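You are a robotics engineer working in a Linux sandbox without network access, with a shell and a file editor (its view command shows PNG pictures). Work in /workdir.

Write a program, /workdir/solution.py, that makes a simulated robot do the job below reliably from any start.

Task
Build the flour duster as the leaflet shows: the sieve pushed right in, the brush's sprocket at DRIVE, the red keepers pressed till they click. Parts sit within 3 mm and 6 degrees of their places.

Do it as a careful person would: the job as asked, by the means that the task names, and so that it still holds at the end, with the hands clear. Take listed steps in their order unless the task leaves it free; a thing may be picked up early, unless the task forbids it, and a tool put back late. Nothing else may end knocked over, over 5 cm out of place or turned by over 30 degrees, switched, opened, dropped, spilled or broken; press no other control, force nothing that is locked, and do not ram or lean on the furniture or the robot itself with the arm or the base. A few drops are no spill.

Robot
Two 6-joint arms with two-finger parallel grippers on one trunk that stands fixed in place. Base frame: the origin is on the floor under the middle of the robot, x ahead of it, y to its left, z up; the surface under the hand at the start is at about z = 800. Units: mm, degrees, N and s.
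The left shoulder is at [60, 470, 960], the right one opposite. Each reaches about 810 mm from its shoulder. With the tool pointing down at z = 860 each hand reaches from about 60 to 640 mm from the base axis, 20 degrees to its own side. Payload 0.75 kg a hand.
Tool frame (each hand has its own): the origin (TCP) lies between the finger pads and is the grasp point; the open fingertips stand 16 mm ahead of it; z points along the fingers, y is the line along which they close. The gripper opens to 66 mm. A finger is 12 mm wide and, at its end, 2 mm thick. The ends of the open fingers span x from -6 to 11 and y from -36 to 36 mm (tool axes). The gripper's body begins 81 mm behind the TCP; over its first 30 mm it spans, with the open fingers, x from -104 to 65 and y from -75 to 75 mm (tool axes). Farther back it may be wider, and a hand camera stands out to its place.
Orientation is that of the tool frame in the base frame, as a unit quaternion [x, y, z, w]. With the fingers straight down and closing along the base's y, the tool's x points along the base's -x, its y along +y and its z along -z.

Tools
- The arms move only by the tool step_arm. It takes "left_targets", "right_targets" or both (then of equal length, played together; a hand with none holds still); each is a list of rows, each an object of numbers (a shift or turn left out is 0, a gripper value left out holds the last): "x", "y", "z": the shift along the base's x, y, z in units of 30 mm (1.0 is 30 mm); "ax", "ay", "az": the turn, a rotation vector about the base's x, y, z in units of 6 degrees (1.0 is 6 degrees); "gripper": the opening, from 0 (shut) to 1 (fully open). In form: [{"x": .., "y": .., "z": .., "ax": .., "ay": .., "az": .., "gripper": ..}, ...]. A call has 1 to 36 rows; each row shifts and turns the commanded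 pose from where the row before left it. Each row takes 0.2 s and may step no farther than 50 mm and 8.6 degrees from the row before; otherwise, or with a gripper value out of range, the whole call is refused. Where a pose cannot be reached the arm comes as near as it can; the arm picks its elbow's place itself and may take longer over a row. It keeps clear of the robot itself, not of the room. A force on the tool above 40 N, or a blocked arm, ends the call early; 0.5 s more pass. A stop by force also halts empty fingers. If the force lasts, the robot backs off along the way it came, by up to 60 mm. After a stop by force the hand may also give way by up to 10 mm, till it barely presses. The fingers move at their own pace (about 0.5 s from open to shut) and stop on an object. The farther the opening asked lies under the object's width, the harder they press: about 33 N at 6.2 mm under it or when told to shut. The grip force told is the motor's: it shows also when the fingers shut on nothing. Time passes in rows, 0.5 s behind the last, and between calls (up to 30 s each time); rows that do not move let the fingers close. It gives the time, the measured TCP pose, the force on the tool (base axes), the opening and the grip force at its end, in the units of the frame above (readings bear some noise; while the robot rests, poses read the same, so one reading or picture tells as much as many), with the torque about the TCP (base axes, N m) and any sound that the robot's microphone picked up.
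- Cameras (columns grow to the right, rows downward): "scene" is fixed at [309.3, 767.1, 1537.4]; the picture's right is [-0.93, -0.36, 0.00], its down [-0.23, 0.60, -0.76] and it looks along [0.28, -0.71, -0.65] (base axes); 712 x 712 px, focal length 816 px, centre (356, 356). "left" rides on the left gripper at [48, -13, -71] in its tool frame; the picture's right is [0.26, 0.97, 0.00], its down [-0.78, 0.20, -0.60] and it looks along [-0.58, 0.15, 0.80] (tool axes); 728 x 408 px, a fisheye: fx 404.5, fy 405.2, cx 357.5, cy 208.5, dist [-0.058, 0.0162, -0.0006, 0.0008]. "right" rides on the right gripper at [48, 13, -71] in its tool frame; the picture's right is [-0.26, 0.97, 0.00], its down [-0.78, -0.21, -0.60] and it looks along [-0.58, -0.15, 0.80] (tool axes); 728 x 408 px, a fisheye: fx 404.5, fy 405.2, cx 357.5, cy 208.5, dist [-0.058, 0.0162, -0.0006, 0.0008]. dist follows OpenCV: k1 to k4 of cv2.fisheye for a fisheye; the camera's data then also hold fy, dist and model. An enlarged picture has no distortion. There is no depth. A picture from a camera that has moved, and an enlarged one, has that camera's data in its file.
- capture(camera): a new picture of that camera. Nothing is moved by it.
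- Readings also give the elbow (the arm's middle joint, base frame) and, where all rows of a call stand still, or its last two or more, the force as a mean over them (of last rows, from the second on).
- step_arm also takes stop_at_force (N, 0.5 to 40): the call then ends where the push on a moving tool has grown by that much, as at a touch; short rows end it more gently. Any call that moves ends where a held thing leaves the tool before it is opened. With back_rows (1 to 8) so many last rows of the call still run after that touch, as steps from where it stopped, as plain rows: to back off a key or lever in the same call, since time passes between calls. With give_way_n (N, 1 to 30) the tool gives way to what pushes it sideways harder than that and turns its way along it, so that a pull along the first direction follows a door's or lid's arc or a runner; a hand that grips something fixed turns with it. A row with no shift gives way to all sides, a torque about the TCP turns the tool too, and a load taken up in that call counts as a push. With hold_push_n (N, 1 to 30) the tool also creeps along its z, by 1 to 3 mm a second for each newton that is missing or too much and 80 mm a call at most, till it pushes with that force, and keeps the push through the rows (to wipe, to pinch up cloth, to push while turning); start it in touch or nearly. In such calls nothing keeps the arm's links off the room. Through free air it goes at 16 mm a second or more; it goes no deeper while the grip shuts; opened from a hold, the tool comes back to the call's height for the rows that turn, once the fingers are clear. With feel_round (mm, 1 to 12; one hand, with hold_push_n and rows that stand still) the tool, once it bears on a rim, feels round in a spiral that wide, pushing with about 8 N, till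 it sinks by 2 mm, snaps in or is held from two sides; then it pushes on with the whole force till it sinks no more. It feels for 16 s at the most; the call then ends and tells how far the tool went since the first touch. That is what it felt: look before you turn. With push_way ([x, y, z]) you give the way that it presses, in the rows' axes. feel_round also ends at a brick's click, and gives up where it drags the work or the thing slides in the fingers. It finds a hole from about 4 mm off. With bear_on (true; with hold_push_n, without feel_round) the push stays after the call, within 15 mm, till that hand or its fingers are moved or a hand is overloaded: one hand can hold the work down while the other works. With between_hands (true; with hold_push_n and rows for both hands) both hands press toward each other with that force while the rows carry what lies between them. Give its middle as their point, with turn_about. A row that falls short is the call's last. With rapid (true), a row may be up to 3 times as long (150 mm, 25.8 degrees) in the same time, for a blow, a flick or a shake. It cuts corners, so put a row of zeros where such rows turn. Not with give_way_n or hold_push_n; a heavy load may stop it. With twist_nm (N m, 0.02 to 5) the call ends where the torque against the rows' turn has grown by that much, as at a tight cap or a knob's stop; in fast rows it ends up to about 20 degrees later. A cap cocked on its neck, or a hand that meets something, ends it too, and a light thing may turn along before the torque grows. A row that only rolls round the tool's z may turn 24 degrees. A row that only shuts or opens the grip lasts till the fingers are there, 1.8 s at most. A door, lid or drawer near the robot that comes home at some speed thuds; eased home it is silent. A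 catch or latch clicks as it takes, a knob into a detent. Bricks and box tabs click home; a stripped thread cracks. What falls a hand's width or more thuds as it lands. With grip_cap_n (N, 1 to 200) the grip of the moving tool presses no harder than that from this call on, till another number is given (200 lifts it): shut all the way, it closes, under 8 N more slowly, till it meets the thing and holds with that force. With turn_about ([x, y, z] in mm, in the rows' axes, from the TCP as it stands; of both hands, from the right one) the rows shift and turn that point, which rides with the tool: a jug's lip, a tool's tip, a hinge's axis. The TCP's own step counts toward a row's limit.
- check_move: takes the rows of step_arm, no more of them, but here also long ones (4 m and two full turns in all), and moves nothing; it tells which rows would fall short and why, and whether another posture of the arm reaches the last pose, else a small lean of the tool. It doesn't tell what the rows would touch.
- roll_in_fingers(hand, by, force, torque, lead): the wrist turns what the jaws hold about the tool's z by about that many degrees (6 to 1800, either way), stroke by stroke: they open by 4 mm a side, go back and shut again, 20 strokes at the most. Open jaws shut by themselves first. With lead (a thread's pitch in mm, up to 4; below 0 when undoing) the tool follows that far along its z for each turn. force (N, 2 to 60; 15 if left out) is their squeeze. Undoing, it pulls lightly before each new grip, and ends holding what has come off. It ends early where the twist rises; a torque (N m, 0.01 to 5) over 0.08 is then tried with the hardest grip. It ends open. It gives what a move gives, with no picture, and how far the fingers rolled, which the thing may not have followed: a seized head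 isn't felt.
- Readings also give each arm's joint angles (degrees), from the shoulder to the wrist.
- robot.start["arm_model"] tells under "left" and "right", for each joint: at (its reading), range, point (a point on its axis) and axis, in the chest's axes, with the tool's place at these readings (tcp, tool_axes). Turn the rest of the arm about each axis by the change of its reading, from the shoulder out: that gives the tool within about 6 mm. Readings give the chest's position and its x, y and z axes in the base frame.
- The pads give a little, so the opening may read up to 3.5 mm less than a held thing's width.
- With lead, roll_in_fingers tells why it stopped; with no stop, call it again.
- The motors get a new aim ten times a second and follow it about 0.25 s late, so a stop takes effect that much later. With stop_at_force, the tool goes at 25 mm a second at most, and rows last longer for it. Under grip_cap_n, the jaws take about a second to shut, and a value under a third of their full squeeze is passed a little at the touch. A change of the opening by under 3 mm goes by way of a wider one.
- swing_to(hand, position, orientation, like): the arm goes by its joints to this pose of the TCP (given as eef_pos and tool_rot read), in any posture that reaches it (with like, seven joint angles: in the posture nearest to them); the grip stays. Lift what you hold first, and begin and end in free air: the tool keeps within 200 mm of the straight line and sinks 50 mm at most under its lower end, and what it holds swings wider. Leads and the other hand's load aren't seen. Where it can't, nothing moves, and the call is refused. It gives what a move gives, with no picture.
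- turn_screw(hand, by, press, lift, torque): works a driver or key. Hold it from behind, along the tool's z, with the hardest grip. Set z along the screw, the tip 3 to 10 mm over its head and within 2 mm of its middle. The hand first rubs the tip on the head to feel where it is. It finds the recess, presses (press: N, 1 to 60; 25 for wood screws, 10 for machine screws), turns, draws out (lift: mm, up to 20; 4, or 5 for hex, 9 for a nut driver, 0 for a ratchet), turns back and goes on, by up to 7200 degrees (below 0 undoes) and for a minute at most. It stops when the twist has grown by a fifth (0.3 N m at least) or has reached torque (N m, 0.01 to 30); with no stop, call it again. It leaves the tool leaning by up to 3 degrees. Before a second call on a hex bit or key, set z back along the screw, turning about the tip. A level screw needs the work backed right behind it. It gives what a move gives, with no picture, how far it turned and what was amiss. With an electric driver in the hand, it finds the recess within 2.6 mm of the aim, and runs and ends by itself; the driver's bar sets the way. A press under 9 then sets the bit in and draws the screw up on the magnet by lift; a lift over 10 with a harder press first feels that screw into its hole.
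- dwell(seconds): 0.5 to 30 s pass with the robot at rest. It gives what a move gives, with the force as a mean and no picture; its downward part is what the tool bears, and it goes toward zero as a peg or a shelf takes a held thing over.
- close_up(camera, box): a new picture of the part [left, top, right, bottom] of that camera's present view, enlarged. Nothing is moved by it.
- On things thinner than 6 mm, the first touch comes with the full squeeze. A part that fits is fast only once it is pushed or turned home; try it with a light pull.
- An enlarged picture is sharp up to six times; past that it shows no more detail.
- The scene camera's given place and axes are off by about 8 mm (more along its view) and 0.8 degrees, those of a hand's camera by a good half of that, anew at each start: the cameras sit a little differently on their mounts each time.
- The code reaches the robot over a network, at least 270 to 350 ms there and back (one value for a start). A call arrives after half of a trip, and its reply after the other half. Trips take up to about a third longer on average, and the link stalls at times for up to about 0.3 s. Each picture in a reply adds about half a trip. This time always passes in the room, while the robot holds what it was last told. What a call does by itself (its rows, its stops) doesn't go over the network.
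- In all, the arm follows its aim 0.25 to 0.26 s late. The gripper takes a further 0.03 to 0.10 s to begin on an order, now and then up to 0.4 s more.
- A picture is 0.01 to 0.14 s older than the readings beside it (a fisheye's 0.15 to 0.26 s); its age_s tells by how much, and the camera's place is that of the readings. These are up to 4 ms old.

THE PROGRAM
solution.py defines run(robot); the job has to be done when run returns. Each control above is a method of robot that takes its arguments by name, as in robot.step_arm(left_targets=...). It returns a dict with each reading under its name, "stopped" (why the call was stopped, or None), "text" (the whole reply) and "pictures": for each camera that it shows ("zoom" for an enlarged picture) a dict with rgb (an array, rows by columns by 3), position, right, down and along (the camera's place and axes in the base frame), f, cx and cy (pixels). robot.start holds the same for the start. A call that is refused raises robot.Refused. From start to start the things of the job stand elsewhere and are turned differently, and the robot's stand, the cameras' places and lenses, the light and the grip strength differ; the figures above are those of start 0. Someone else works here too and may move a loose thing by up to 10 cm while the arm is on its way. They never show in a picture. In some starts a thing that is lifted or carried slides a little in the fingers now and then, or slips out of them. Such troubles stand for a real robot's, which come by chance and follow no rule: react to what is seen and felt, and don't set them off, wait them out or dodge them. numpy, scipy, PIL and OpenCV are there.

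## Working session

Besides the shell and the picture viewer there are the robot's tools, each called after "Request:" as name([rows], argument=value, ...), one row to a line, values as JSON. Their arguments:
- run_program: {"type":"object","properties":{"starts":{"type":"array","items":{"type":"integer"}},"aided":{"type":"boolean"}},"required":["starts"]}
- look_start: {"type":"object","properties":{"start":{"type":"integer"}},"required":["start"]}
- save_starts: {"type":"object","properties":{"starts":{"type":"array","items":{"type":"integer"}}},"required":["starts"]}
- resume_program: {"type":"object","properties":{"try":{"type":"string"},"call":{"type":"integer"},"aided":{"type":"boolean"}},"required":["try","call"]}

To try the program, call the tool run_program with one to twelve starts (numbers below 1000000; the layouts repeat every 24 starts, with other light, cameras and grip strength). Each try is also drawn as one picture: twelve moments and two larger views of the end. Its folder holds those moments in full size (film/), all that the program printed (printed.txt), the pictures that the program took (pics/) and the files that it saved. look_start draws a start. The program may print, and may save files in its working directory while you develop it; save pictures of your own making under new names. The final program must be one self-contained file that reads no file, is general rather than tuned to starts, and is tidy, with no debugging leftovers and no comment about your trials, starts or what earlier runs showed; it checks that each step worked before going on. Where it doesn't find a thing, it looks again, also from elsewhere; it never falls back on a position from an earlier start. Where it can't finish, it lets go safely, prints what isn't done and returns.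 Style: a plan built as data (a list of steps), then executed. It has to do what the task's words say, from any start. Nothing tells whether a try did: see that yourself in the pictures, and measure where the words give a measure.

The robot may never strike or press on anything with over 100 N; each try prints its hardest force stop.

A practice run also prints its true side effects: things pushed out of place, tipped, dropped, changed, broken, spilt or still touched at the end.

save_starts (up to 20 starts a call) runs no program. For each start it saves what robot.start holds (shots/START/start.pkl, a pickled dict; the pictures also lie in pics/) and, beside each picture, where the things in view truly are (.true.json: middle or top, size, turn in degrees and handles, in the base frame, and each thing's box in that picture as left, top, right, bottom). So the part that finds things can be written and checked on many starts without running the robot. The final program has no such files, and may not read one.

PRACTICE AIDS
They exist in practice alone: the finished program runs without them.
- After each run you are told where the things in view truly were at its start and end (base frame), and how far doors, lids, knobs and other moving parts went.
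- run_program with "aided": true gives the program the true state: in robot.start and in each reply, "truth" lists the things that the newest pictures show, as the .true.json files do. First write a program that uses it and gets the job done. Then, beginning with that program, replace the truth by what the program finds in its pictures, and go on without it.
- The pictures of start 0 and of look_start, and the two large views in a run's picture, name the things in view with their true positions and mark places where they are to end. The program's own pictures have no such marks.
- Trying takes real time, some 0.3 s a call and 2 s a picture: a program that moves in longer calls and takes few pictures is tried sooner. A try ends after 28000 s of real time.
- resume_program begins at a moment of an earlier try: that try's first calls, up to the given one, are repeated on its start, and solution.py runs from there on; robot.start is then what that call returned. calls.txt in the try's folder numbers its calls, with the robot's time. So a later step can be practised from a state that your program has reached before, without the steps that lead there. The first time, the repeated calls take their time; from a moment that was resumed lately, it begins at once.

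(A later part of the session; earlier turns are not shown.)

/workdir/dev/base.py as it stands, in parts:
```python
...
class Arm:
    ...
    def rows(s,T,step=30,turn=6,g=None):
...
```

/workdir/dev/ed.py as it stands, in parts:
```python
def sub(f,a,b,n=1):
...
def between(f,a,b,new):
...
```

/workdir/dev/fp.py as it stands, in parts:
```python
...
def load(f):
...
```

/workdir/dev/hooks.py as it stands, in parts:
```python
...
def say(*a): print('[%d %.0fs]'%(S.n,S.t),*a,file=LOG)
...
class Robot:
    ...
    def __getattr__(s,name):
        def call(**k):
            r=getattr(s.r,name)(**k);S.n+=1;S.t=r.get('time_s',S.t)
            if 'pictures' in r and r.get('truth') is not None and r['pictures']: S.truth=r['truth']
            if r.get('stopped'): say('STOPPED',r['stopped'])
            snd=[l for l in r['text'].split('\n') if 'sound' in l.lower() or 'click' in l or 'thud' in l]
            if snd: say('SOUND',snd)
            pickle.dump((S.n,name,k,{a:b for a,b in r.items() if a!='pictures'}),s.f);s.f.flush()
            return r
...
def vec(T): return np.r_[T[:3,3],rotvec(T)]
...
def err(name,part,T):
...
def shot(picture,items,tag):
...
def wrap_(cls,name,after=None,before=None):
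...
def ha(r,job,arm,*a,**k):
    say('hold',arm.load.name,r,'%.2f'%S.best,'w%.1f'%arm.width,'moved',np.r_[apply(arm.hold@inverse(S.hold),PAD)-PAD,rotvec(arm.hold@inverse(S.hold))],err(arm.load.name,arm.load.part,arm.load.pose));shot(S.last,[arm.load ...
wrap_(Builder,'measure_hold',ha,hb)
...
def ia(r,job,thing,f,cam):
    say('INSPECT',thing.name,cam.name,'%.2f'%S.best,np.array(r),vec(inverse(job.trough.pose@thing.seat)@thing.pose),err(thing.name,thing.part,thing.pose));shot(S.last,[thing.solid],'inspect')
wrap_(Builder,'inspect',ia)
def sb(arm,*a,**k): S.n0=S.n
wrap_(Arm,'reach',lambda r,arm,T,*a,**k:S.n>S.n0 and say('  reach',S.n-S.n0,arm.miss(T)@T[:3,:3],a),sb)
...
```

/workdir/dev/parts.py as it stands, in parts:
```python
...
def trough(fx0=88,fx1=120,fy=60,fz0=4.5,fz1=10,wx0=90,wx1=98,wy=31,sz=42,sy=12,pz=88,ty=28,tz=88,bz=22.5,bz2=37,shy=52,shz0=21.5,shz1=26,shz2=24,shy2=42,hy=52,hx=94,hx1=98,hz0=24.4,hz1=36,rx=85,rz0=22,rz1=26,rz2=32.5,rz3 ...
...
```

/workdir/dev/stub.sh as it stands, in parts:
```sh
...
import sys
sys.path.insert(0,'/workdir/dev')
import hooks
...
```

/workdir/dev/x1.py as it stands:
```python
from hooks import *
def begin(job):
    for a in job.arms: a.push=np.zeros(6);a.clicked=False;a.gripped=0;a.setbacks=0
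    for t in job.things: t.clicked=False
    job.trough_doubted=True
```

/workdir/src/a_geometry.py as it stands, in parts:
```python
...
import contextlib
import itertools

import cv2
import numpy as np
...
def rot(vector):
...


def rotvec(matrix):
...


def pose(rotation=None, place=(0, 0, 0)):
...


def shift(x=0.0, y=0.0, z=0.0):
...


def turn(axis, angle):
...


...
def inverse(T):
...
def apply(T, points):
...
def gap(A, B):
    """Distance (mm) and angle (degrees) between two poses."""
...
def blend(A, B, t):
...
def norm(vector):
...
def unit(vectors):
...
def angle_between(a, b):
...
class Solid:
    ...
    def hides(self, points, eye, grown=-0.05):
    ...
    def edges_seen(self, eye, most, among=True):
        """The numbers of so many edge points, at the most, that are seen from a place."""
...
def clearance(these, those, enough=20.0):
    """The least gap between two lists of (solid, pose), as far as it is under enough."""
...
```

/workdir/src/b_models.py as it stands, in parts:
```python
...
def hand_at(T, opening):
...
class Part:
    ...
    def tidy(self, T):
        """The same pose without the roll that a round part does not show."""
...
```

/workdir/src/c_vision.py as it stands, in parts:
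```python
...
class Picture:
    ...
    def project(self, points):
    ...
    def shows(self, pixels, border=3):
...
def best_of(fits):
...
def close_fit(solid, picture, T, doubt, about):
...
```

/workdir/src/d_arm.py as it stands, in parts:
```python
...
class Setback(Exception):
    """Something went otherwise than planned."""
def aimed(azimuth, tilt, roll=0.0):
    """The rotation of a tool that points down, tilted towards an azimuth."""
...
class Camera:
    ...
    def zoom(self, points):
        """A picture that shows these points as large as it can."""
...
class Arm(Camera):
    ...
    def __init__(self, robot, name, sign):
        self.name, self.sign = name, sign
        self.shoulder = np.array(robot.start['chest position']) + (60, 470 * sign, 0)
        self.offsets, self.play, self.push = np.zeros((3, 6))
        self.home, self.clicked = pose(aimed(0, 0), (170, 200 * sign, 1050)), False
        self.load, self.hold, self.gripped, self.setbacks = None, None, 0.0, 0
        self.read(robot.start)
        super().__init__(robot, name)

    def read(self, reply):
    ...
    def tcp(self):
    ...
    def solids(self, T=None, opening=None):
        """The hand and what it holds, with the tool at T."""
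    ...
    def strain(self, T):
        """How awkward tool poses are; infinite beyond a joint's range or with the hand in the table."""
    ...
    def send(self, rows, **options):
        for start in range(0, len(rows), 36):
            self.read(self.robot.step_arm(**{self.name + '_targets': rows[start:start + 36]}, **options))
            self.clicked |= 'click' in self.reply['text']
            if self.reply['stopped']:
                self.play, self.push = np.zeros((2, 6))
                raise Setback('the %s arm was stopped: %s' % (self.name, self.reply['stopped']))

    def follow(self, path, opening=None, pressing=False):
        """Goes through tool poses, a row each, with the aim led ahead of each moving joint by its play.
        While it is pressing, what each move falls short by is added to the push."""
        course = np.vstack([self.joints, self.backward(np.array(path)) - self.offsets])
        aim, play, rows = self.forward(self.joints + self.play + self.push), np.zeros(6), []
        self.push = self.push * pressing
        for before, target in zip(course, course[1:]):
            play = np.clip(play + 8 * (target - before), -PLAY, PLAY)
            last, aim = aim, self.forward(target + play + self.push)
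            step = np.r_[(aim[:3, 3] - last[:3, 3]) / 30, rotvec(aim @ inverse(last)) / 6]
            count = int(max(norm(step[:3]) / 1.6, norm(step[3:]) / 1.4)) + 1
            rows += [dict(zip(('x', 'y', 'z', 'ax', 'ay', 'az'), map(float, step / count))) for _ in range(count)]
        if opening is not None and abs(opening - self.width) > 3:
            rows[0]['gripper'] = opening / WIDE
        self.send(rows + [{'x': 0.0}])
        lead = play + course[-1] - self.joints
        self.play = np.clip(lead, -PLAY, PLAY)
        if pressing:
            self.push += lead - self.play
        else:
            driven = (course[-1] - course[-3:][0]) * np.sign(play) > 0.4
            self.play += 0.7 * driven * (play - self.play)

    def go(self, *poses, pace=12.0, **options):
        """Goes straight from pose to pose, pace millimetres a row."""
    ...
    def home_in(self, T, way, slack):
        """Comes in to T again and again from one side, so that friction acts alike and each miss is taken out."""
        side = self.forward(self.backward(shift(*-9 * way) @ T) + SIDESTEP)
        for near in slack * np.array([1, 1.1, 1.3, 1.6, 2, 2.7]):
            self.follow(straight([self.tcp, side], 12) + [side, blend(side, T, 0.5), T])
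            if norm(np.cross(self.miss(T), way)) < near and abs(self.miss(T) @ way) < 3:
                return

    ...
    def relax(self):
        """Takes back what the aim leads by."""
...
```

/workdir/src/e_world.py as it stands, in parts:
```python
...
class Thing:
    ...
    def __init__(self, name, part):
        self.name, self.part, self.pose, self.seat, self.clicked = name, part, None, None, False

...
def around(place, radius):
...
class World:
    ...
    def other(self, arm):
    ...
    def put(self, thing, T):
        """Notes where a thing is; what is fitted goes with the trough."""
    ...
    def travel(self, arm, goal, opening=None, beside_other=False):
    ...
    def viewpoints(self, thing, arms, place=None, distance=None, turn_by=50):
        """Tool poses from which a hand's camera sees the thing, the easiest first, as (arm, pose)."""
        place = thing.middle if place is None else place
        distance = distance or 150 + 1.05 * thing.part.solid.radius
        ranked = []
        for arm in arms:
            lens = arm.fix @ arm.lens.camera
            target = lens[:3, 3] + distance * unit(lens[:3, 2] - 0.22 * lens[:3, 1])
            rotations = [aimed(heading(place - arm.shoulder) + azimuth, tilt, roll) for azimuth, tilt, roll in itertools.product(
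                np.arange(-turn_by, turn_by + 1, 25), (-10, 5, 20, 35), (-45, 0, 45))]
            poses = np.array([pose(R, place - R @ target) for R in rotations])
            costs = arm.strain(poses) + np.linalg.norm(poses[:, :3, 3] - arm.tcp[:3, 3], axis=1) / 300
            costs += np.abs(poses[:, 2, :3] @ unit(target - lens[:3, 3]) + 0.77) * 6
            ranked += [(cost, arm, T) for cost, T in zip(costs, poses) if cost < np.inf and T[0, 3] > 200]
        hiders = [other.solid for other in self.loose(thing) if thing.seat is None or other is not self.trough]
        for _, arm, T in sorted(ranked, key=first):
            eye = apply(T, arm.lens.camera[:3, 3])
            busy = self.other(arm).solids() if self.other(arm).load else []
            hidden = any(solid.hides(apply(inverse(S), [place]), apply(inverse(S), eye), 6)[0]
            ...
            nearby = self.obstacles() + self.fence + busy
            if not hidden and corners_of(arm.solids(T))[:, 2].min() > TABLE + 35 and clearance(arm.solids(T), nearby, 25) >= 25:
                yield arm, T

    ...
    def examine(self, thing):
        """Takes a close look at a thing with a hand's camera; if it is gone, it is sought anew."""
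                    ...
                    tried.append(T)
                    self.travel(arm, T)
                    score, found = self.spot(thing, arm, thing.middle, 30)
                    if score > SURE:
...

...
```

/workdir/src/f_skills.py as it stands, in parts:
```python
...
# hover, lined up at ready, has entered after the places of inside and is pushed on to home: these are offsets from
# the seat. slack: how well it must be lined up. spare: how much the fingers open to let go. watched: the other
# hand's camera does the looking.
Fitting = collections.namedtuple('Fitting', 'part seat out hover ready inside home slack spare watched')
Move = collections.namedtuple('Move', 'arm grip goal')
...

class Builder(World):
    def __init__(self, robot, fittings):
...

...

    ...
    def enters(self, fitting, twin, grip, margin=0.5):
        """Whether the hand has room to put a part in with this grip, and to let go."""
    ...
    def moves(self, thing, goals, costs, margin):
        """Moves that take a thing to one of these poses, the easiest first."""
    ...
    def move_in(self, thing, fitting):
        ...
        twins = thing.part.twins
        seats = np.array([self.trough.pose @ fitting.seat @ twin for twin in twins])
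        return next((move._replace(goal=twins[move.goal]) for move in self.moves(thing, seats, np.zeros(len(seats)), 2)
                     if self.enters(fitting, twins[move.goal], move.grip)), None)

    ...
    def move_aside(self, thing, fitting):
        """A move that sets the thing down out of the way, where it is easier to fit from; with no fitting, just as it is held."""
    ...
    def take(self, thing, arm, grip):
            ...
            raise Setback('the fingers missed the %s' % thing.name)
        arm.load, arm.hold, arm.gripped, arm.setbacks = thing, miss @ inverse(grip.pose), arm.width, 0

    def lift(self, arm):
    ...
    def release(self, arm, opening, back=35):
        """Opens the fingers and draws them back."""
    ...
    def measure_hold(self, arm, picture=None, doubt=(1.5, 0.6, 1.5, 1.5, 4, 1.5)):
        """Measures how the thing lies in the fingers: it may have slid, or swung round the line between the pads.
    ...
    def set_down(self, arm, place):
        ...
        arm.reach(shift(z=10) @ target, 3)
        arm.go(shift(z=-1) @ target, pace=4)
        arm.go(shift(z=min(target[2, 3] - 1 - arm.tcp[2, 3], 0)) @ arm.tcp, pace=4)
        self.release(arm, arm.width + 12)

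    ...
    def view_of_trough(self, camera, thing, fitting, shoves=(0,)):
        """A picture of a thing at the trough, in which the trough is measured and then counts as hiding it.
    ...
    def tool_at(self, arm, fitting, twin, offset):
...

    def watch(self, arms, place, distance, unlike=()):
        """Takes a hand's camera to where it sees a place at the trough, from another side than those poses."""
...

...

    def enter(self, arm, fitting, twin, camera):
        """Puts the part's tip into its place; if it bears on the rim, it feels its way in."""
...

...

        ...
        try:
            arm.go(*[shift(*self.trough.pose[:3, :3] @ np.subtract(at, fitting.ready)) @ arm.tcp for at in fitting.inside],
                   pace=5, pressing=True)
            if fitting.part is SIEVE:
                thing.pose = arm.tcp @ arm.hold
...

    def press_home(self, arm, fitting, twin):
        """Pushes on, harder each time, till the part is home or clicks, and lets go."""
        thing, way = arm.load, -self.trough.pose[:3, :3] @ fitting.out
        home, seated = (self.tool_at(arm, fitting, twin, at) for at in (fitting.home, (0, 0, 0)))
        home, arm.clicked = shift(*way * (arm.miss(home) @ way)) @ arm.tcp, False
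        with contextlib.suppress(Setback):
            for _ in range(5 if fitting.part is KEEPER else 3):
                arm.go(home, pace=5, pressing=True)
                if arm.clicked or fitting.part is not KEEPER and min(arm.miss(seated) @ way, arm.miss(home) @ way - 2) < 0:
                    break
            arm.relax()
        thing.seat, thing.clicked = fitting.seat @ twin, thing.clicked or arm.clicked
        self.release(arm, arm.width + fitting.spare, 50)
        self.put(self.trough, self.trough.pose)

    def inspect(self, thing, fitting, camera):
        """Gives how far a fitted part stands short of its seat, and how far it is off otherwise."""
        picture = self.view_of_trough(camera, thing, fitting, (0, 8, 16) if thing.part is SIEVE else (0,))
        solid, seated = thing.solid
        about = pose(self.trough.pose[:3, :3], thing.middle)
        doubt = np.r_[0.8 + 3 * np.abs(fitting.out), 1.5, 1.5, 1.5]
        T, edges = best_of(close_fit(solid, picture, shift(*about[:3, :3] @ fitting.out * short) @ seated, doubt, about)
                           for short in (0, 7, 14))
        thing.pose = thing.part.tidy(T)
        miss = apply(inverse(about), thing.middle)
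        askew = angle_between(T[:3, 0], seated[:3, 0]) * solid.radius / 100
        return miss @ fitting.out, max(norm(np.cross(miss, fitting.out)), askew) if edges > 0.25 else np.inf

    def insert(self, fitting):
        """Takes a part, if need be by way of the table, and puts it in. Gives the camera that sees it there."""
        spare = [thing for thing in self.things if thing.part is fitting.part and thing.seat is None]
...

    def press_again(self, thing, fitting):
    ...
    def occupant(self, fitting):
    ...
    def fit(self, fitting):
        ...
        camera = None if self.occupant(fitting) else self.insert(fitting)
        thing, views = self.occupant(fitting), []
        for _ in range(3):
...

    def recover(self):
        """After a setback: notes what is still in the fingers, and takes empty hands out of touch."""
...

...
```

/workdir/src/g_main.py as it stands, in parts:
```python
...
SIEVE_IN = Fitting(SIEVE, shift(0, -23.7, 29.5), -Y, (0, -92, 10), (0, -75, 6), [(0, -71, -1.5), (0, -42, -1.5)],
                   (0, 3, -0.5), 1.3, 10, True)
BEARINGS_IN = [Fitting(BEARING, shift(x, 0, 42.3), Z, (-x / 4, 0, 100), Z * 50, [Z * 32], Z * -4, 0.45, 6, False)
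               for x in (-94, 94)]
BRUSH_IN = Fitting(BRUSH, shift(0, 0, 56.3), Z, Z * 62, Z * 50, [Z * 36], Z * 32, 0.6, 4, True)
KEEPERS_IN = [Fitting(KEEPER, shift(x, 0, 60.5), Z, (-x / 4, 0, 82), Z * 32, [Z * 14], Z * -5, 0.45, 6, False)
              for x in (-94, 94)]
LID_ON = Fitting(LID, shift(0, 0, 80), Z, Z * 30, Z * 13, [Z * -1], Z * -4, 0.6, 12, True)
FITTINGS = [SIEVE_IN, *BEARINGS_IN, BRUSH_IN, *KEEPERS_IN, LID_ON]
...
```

View /workdir/v/a.png

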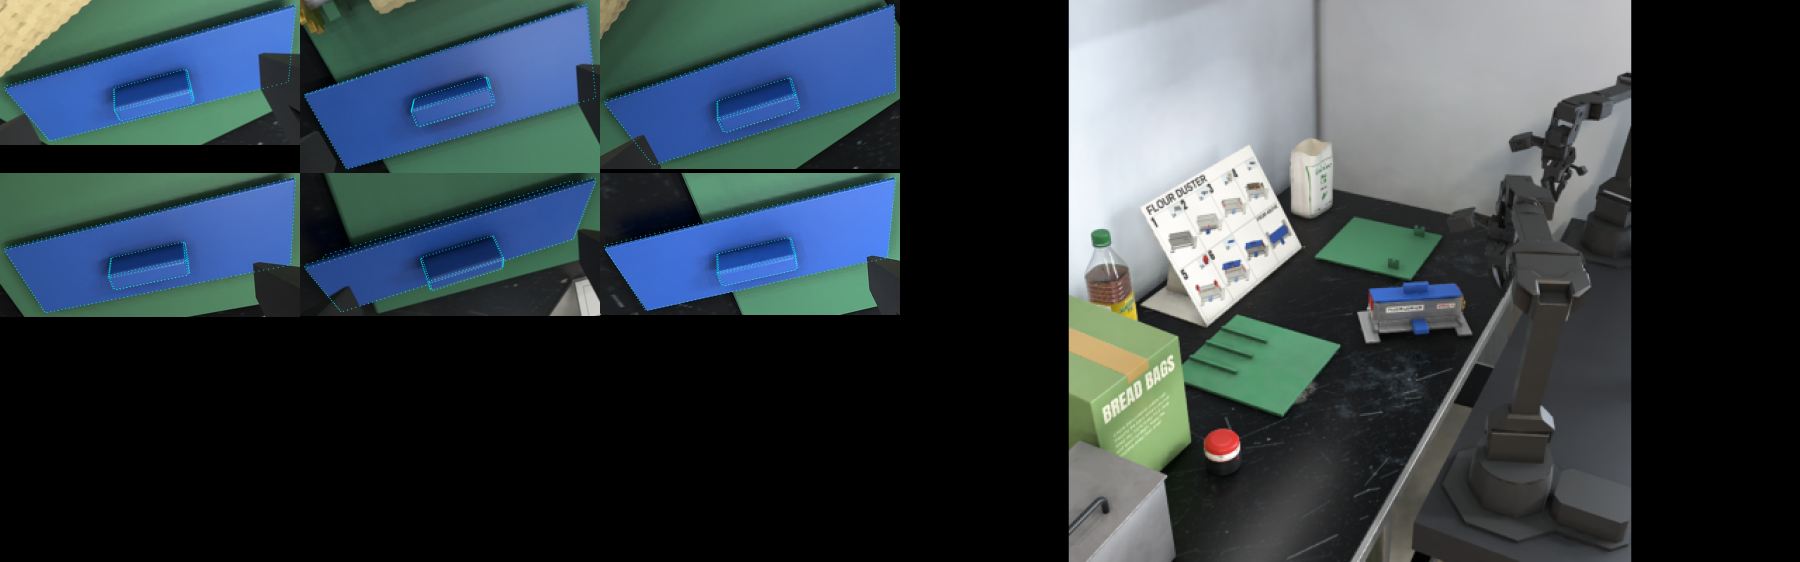

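```bash
cd /workdir/dev
cat > /tmp/e3.py <<'EOF'
import sys; sys.path.insert(0,'/workdir/dev')
from ed import *
D='src/d_arm.py';F='src/f_skills.py';E='src/e_world.py';G='src/g_main.py';H='dev/hooks.py'
sub(D,"self.home, self.clicked = pose(aimed(0, 0), (170, 200 * sign, 1050)), False","self.home, self.heard = pose(aimed(0, 0), (170, 200 * sign, 1050)), []")
sub(D,"""            self.read(self.robot.step_arm(**{self.name + '_targets': rows[start:start + 36]}, **options))
            self.clicked |= 'click' in self.reply['text']
""","""            try:
                self.read(self.robot.step_arm(**{self.name + '_targets': rows[start:start + 36]}, **options))
            except self.robot.Refused as refusal:
                raise Setback('a move was refused: %s' % refusal) from None
            self.heard += re.findall('snap|click|pop', str(self.reply.get('heard', '')))
""")
sub('src/a_geometry.py',"import itertools\n","import itertools\nimport re\n")
sub(D,"def follow(self, path, opening=None, pressing=False):","def follow(self, path, opening=None, pressing=False, repeating=False):")
sub(D,'''        While it is pressing, what each move falls short by is added to the push."""''','''        While it is pressing, what each move falls short by is added to the push; while it is repeating
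        a move, the next one makes up for it."""''')
sub(D,"""            driven = (course[-1] - course[-3:][0]) * np.sign(play) > 0.4
            self.play += 0.7 * driven * (play - self.play)
""","""            driven = (course[-1] - course[-3:][0]) * np.sign(play) > 0.4
            self.play += (0.85 if repeating else 0.7 * driven) * (play - self.play)
""")
sub(D,"+ [side, blend(side, T, 0.5), T])","+ [side, blend(side, T, 0.5), T], repeating=True)")
# viewpoints
sub(E,"""                    self.travel(arm, T)
                    score, found""","""                    self.travel(arm, T, WIDE)
                    score, found""")
sub(E,"clearance(arm.solids(T), nearby, 25) >= 25","clearance(arm.solids(T, WIDE), nearby, 25) >= 25")
sub(F,"""# the seat. slack: how well it must be lined up. spare: how much the fingers open to let go. watched: the other
# hand's camera does the looking.
Fitting = collections.namedtuple('Fitting', 'part seat out hover ready inside home slack spare watched')""",
"""# the seat. slack: how well it must be lined up. spare: how much the fingers open to let go. watched: from how many
# sides the other hand's camera looks on; with none, the hand's own does.
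Fitting = collections.namedtuple('Fitting', 'part seat out hover ready inside home slack spare watched')
Sighting = collections.namedtuple('Sighting', 'pose ray')""")
sub(F,"""class Builder(World):""",'''def fused(sightings):
    """The pose that agrees best with sightings from several sides, each trusted little along its ray."""
    base = sightings[0].pose
    weights = [np.eye(3) - 0.97 * np.outer(ray, ray) for _, ray in sightings]
    place = np.linalg.solve(sum(weights), sum(weight @ T[:3, 3] for weight, (T, _) in zip(weights, sightings)))
    return pose(rot(np.mean([rotvec(T @ inverse(base)) for T, _ in sightings], 0)) @ base[:3, :3], place)


class Builder(World):''')
sub(F,"""        seats = np.array([self.trough.pose @ fitting.seat @ twin for twin in twins])
""","""        seats = np.array([shift(z=8) @ self.trough.pose @ shift(*fitting.ready) @ fitting.seat @ twin for twin in twins])
""")
sub(F,"""        arm.go(shift(z=-1) @ target, pace=4)
        arm.go(shift(z=min(target[2, 3] - 1 - arm.tcp[2, 3], 0)) @ arm.tcp, pace=4)
""","""        arm.go(shift(z=-0.5) @ target, pace=4, pressing=True)
        if arm.miss(target)[2] < -2.5:
            arm.go(shift(z=arm.miss(target)[2]) @ arm.tcp, pace=4, pressing=True)
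        arm.relax()
""")
between(F,"    def watch(","    def enter(",'''    def watch(self, arms, thing, distance, rays=()):
        """Takes a hand's camera to where it sees most of a thing at the trough, from another side than these rays."""
        mouth = apply(self.trough.pose, (0, 0, 60))
        place = thing.middle if thing.part.solid.radius < 50 else (thing.middle + mouth) / 2
        ranked = []
        for rank, (arm, T) in enumerate(itertools.islice(self.viewpoints(self.trough, arms, place, distance, 75), 40)):
            eye, hiders = apply(T @ arm.fix, arm.lens.camera[:3, 3]), hand_at(T, WIDE)[:2]
            hiders += self.other(arm).solids()[:3] if self.other(arm).load else []
            cost = rank / 8 + sum(12 * max(unit(place - eye) @ self.trough.pose[:3, :3] @ ray, 0) ** 4 for ray in rays)
            for weight, (solid, S), others in ((14, thing.solid, [self.trough.solid]), (5, self.trough.solid, [])):
                points = apply(S, solid.points[solid.edges_seen(apply(inverse(S), eye), 100)])
                seen = arm.lens.shows(arm.lens.project(apply(inverse(T @ arm.fix), points)), 10)
                for hider, H in hiders + others:
                    seen &= ~hider.hides(apply(inverse(H), points), apply(inverse(H), eye), 1)
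                cost -= weight * seen.mean()
            ranked.append((cost, arm, T))
        if not ranked:
            raise Setback('no hand finds a place to look from')
        _, arm, T = min(ranked, key=first)
        self.travel(arm, T, WIDE, beside_other=bool(self.other(arm).load))
        return arm

    def sighting(self, thing, camera):
        """The thing's pose and the direction in which it is seen, in the trough's frame."""
        return Sighting(inverse(self.trough.pose) @ thing.pose, unit(thing.middle - camera.eye) @ self.trough.pose[:3, :3])

    def line_up(self, arm, fitting, twin):
        """Holds a part before its place and measures both in the same pictures. Gives the camera."""
        thing, camera = arm.load, arm
        doubt = (2.5, 2.5, 2.5, 1.5, 4, 1.5) if fitting.watched else (1.5, 0.6, 1.5, 1.5, 4, 1.5)
        for _ in range(3):
            hover, sightings = self.tool_at(arm, fitting, twin, fitting.hover), []
            self.travel(arm, hover)
            thing.pose = arm.tcp @ arm.hold
            for _ in range(max(fitting.watched, 1)):
                if fitting.watched:
                    camera = self.watch([self.other(arm)], thing, 290, [ray for _, ray in sightings])
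                if not self.measure_hold(arm, self.view_of_trough(camera, thing, fitting), doubt):
                    raise Setback('the %s cannot be made out in the fingers' % thing.name)
                sightings.append(self.sighting(thing, camera))
            arm.hold = inverse(arm.tcp) @ thing.part.tidy(self.trough.pose @ fused(sightings))
            if (not self.enters(fitting, twin, Grip(inverse(arm.hold), arm.width + 1.3, 0, 0), -1.5 * bool(fitting.watched))
                    or arm.strain(self.tool_at(arm, fitting, twin, fitting.ready)) == np.inf):
                raise Setback('the %s has shifted in the fingers' % thing.name)
            if max(gap(hover, self.tool_at(arm, fitting, twin, fitting.hover))) < 14:
                return camera
        raise Setback('the %s does not lie still in the fingers' % thing.name)

''')
sub(F,"""            arm.go(*[shift(*self.trough.pose[:3, :3] @ np.subtract(at, fitting.ready)) @ arm.tcp for at in fitting.inside],
                   pace=5, pressing=True)
""","""            start = shift(*way * (arm.miss(ready) @ way)) @ arm.tcp
            arm.go(*[shift(*self.trough.pose[:3, :3] @ np.subtract(at, fitting.ready)) @ start for at in fitting.inside],
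                   pace=5, pressing=True)
""")
between(F,"    def press_home(","    def insert(",'''    def press_home(self, arm, fitting, twin):
        """Pushes on, harder each time, till the part is home or clicks, and lets go."""
        thing, way = arm.load, -self.trough.pose[:3, :3] @ fitting.out
        home, seated = (self.tool_at(arm, fitting, twin, at) for at in (fitting.home, (0, 0, 0)))
        home = shift(*way * (arm.miss(home) @ way)) @ arm.tcp
        with contextlib.suppress(Setback):
            for _ in range({KEEPER: 5, LID: 1}.get(thing.part, 3)):
                arm.go(home, pace=5, pressing=True)
                if self.clicked(arm) if thing.part is KEEPER else min(arm.miss(seated) @ way, arm.miss(home) @ way) < 1.8:
                    break
            arm.relax()
        thing.seat, thing.latched = fitting.seat @ twin, self.clicked(arm)
        self.release(arm, arm.width + fitting.spare, 50)
        self.put(self.trough, self.trough.pose)

    def clicked(self, arm):
        return bool(arm.heard) and arm.heard[-1] != 'pop'

    def inspect(self, thing, fitting, camera):
        """Measures a fitted part. Gives a sighting, if it is there."""
        picture = self.view_of_trough(camera, thing, fitting, (0, 8, 16) if thing.part is SIEVE else (0,))
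        solid, seated = thing.solid
        about = pose(self.trough.pose[:3, :3], thing.middle)
        doubt = np.r_[1.5 + 2.5 * np.abs(fitting.out), 3.5, 1.5, 1.5]
        T, edges = best_of(close_fit(solid, picture, shift(*about[:3, :3] @ fitting.out * short) @ seated, doubt, about)
                           for short in (0, 4, 9, 16))
        thing.pose = thing.part.tidy(T)
        return [self.sighting(thing, camera)] if edges > 0.28 else []

''')
between(F,"        thing, views = self.occupant(fitting), []","    def recover(",'''        thing, sightings, rays, short, aside = self.occupant(fitting), [], [], 0, np.inf
        while len(sightings) <= max(fitting.watched, 1) and len(rays) < 4:
            camera = camera or self.watch(self.arms, thing, 150 + 1.2 * thing.part.solid.radius, rays)
            sightings += self.inspect(thing, fitting, camera)
            rays, camera = rays + [self.sighting(thing, camera).ray], None
            if len(sightings) >= max(fitting.watched, 1):
                short, aside = self.misfit(thing, fitting, fused(sightings))
                if short < 1.8 and aside < 2.5:
                    thing.pose = self.trough.pose @ thing.seat
                    return
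        if aside < 2.5 and thing.part is not LID:
            self.press_again(thing, fitting)
            raise Setback('the %s stood %.0f mm short of its seat' % (thing.name, short))
        thing.seat = None
        raise Setback('the %s does not sit in its place' % thing.name)

    def misfit(self, thing, fitting, T):
        """How far a part at T in the trough stands short of its seat, and how far it is off otherwise."""
        solid, thing.pose = thing.part.solid, self.trough.pose @ T
        miss = apply(T, solid.middle) - apply(thing.seat, solid.middle)
        askew = angle_between(T[:3, 0], thing.seat[:3, 0]) if thing.part.round else gap(T, thing.seat)[1]
        return miss @ fitting.out, max(norm(np.cross(miss, fitting.out)), askew / 1.6)

''')
sub(F,"arm.load, arm.hold, arm.gripped, arm.setbacks = thing, miss @ inverse(grip.pose), arm.width, 0","arm.load, arm.hold, arm.gripped, arm.setbacks = thing, miss @ inverse(grip.pose), arm.width, 0\n        arm.heard = []")
sub(E,"self.seat, self.clicked =","self.seat, self.latched =")
sub(G,"1.3, 10, True)","1.3, 10, 1)");sub(G,"6, False)","6, 0)",2);sub(G,"0.6, 4, True)","0.6, 4, 2)")
sub(G,"Z * 13, [Z * -1], Z * -4, 0.6, 12, True)","Z * 15, [Z * 1], Z * -1, 0.6, 12, 2)")
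sub(H,"""            snd=[l for l in r['text'].split('\\n') if 'sound' in l.lower() or 'click' in l or 'thud' in l]
            if snd: say('SOUND',snd)""","""            if r.get('heard'): say('SOUND',r['heard'])
            for q in r:
                if 'reach' in q: say('OUT OF REACH',r[q])""")
sub(H,"'%.2f'%S.best,np.array(r),","'%.2f'%S.best,")
sub(H,"def sb(arm","wrap_(Builder,'misfit',lambda r,job,t,f,T:say('  MISFIT',np.array(r),vec(inverse(t.seat)@T)))\nwrap_(Builder,'enter',None,lambda job,arm,*a:say('  fused',err(arm.load.name,arm.load.part,arm.tcp@arm.hold),'trough',err('trough',TROUGH,job.trough.pose)))\nwrap_(Builder,'sighting',lambda r,*a:say('  ray',r.ray.round(2).tolist()))\ndef sb(arm")
open('/workdir/dev/x1.py','w').write('''from hooks import *
def begin(job):
    for a in job.arms: a.push=np.zeros(6);a.heard=[];a.gripped=0;a.setbacks=0
    for t in job.things: t.latched=False
    job.trough_doubted=True
def extra(job):
    lid=job.occupant(LID_ON)
    job.examine(lid);lid.seat=None
    m=job.move_aside(lid,LID_ON);job.take(lid,m.arm,m.grip);job.lift(m.arm)
    arm=m.arm;o=job.other(arm)
    job.travel(arm,shift(z=90)@arm.tcp);lid.pose=arm.tcp@arm.hold
    for tilt in (0,):
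        p=job.scene.zoom(around(lid.middle,130))
        T=arm.tcp
        for s in (35,-35):
            try:
                G=T@shift(*PAD)@turn(X,s)@shift(*-PAD)
                if arm.strain(G)<np.inf:
                    arm.go(G);lid.pose=arm.tcp@arm.hold;p=job.scene.zoom(around(lid.middle,120));shot(p,[lid.solid],'plug')
            except Setback as e: say(e)
        arm.go(T)
    job.set_down(arm,m.goal)
    f=KEEPERS_IN[0];k=job.occupant(f);twin=inverse(f.seat)@k.seat
    job.examine(job.trough)
    arm,grip,_=next(m for m in job.moves(k,np.array([k.pose]),np.zeros(1),0.5) if job.enters(f,twin,m.grip))
    job.take(k,arm,grip);T=arm.tcp
    say('PULL')
    for i in range(7):
        arm.go(shift(z=3.5)@T,pace=5,pressing=True)
        if arm.heard: break
    arm.relax();say('PUSH')
    for i in range(4):
        arm.go(shift(z=-5)@T,pace=5,pressing=True)
        if job.clicked(arm): break
    arm.relax();say('SIDE')
    R=job.trough.pose[:3,:3]
    for d in (R[:,0],-R[:,0],R[:,1]):
        for i in range(2): arm.go(shift(*3*d)@T,pace=5,pressing=True)
        arm.relax()
    job.release(arm,arm.width+6,50)
''')
EOF
python /tmp/e3.py; cd /workdir/src; python -c "import g_main"; ../dev/stub.sh "resume=('014_start13',5),begin=__import__('x1').begin,extra=__import__('x1').extra"
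```

```text
(no output)
```

Request:
resume_program(try="014_start13", call=126, aided=true)

```text
start 13: the program ran to its end; ended at 824 s after 263 calls; force stops 0; side effects: none; picture: runs/024_start13/film.png
truly, at the start (base frame, mm): flour duster trough middle [666.0, 27.0, 844.0], turned -81.0 degrees; sieve drawer middle [708.0, 380.0, 824.0], turned 96.0 degrees; shaft bearing middle [484.0, 145.0, 809.0], turned -90.0 degrees; shaft bearing middle [486.0, 76.0, 809.0], turned 60.0 degrees; brush roller middle [536.0, -263.0, 833.0], turned -89.0 degrees; duster lid middle [663.0, -313.0, 824.0], turned -83.0 degrees; bearing keeper middle [449.0, 418.0, 813.0], turned -151.0 degrees; bearing keeper middle [540.0, 300.0, 821.0], turned -33.0 degrees; green parts board middle [640.0, 320.0, 808.0], turned -90.0 degrees
truly, at the end (base frame, mm): flour duster trough middle [402.0, 53.0, 844.0], turned -146.0 degrees; sieve drawer middle [390.0, 73.0, 837.0], turned -146.0 degrees; shaft bearing middle [480.0, 106.0, 851.0], turned 34.0 degrees; brush roller middle [399.0, 51.0, 856.0], turned -146.0 degrees; duster lid middle [372.0, 315.0, 816.0], turned 180.0 degrees; bearing keeper middle [480.0, 106.0, 874.0], turned -145.0 degrees; bearing keeper middle [325.0, 0.0, 874.0], turned -146.0 degrees; green parts board middle [640.0, 320.0, 808.0], turned -90.0 degrees; green fittings board middle [609.0, -257.0, 818.0], turned -89.0 degrees; flour duster leaflet middle [897.0, 48.0, 933.0], turned -92.0 degrees
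truly, parts that move: dial turns from 0 (shut) to 355 (open) degrees: 0 at the start, 0 to 0 on the way, 0 at the end
lay the brush in: the right arm was stopped: stopped in row 2 (right hand): it sank and bears again, or is held from two sides; the commanded pose is now the measured one
```

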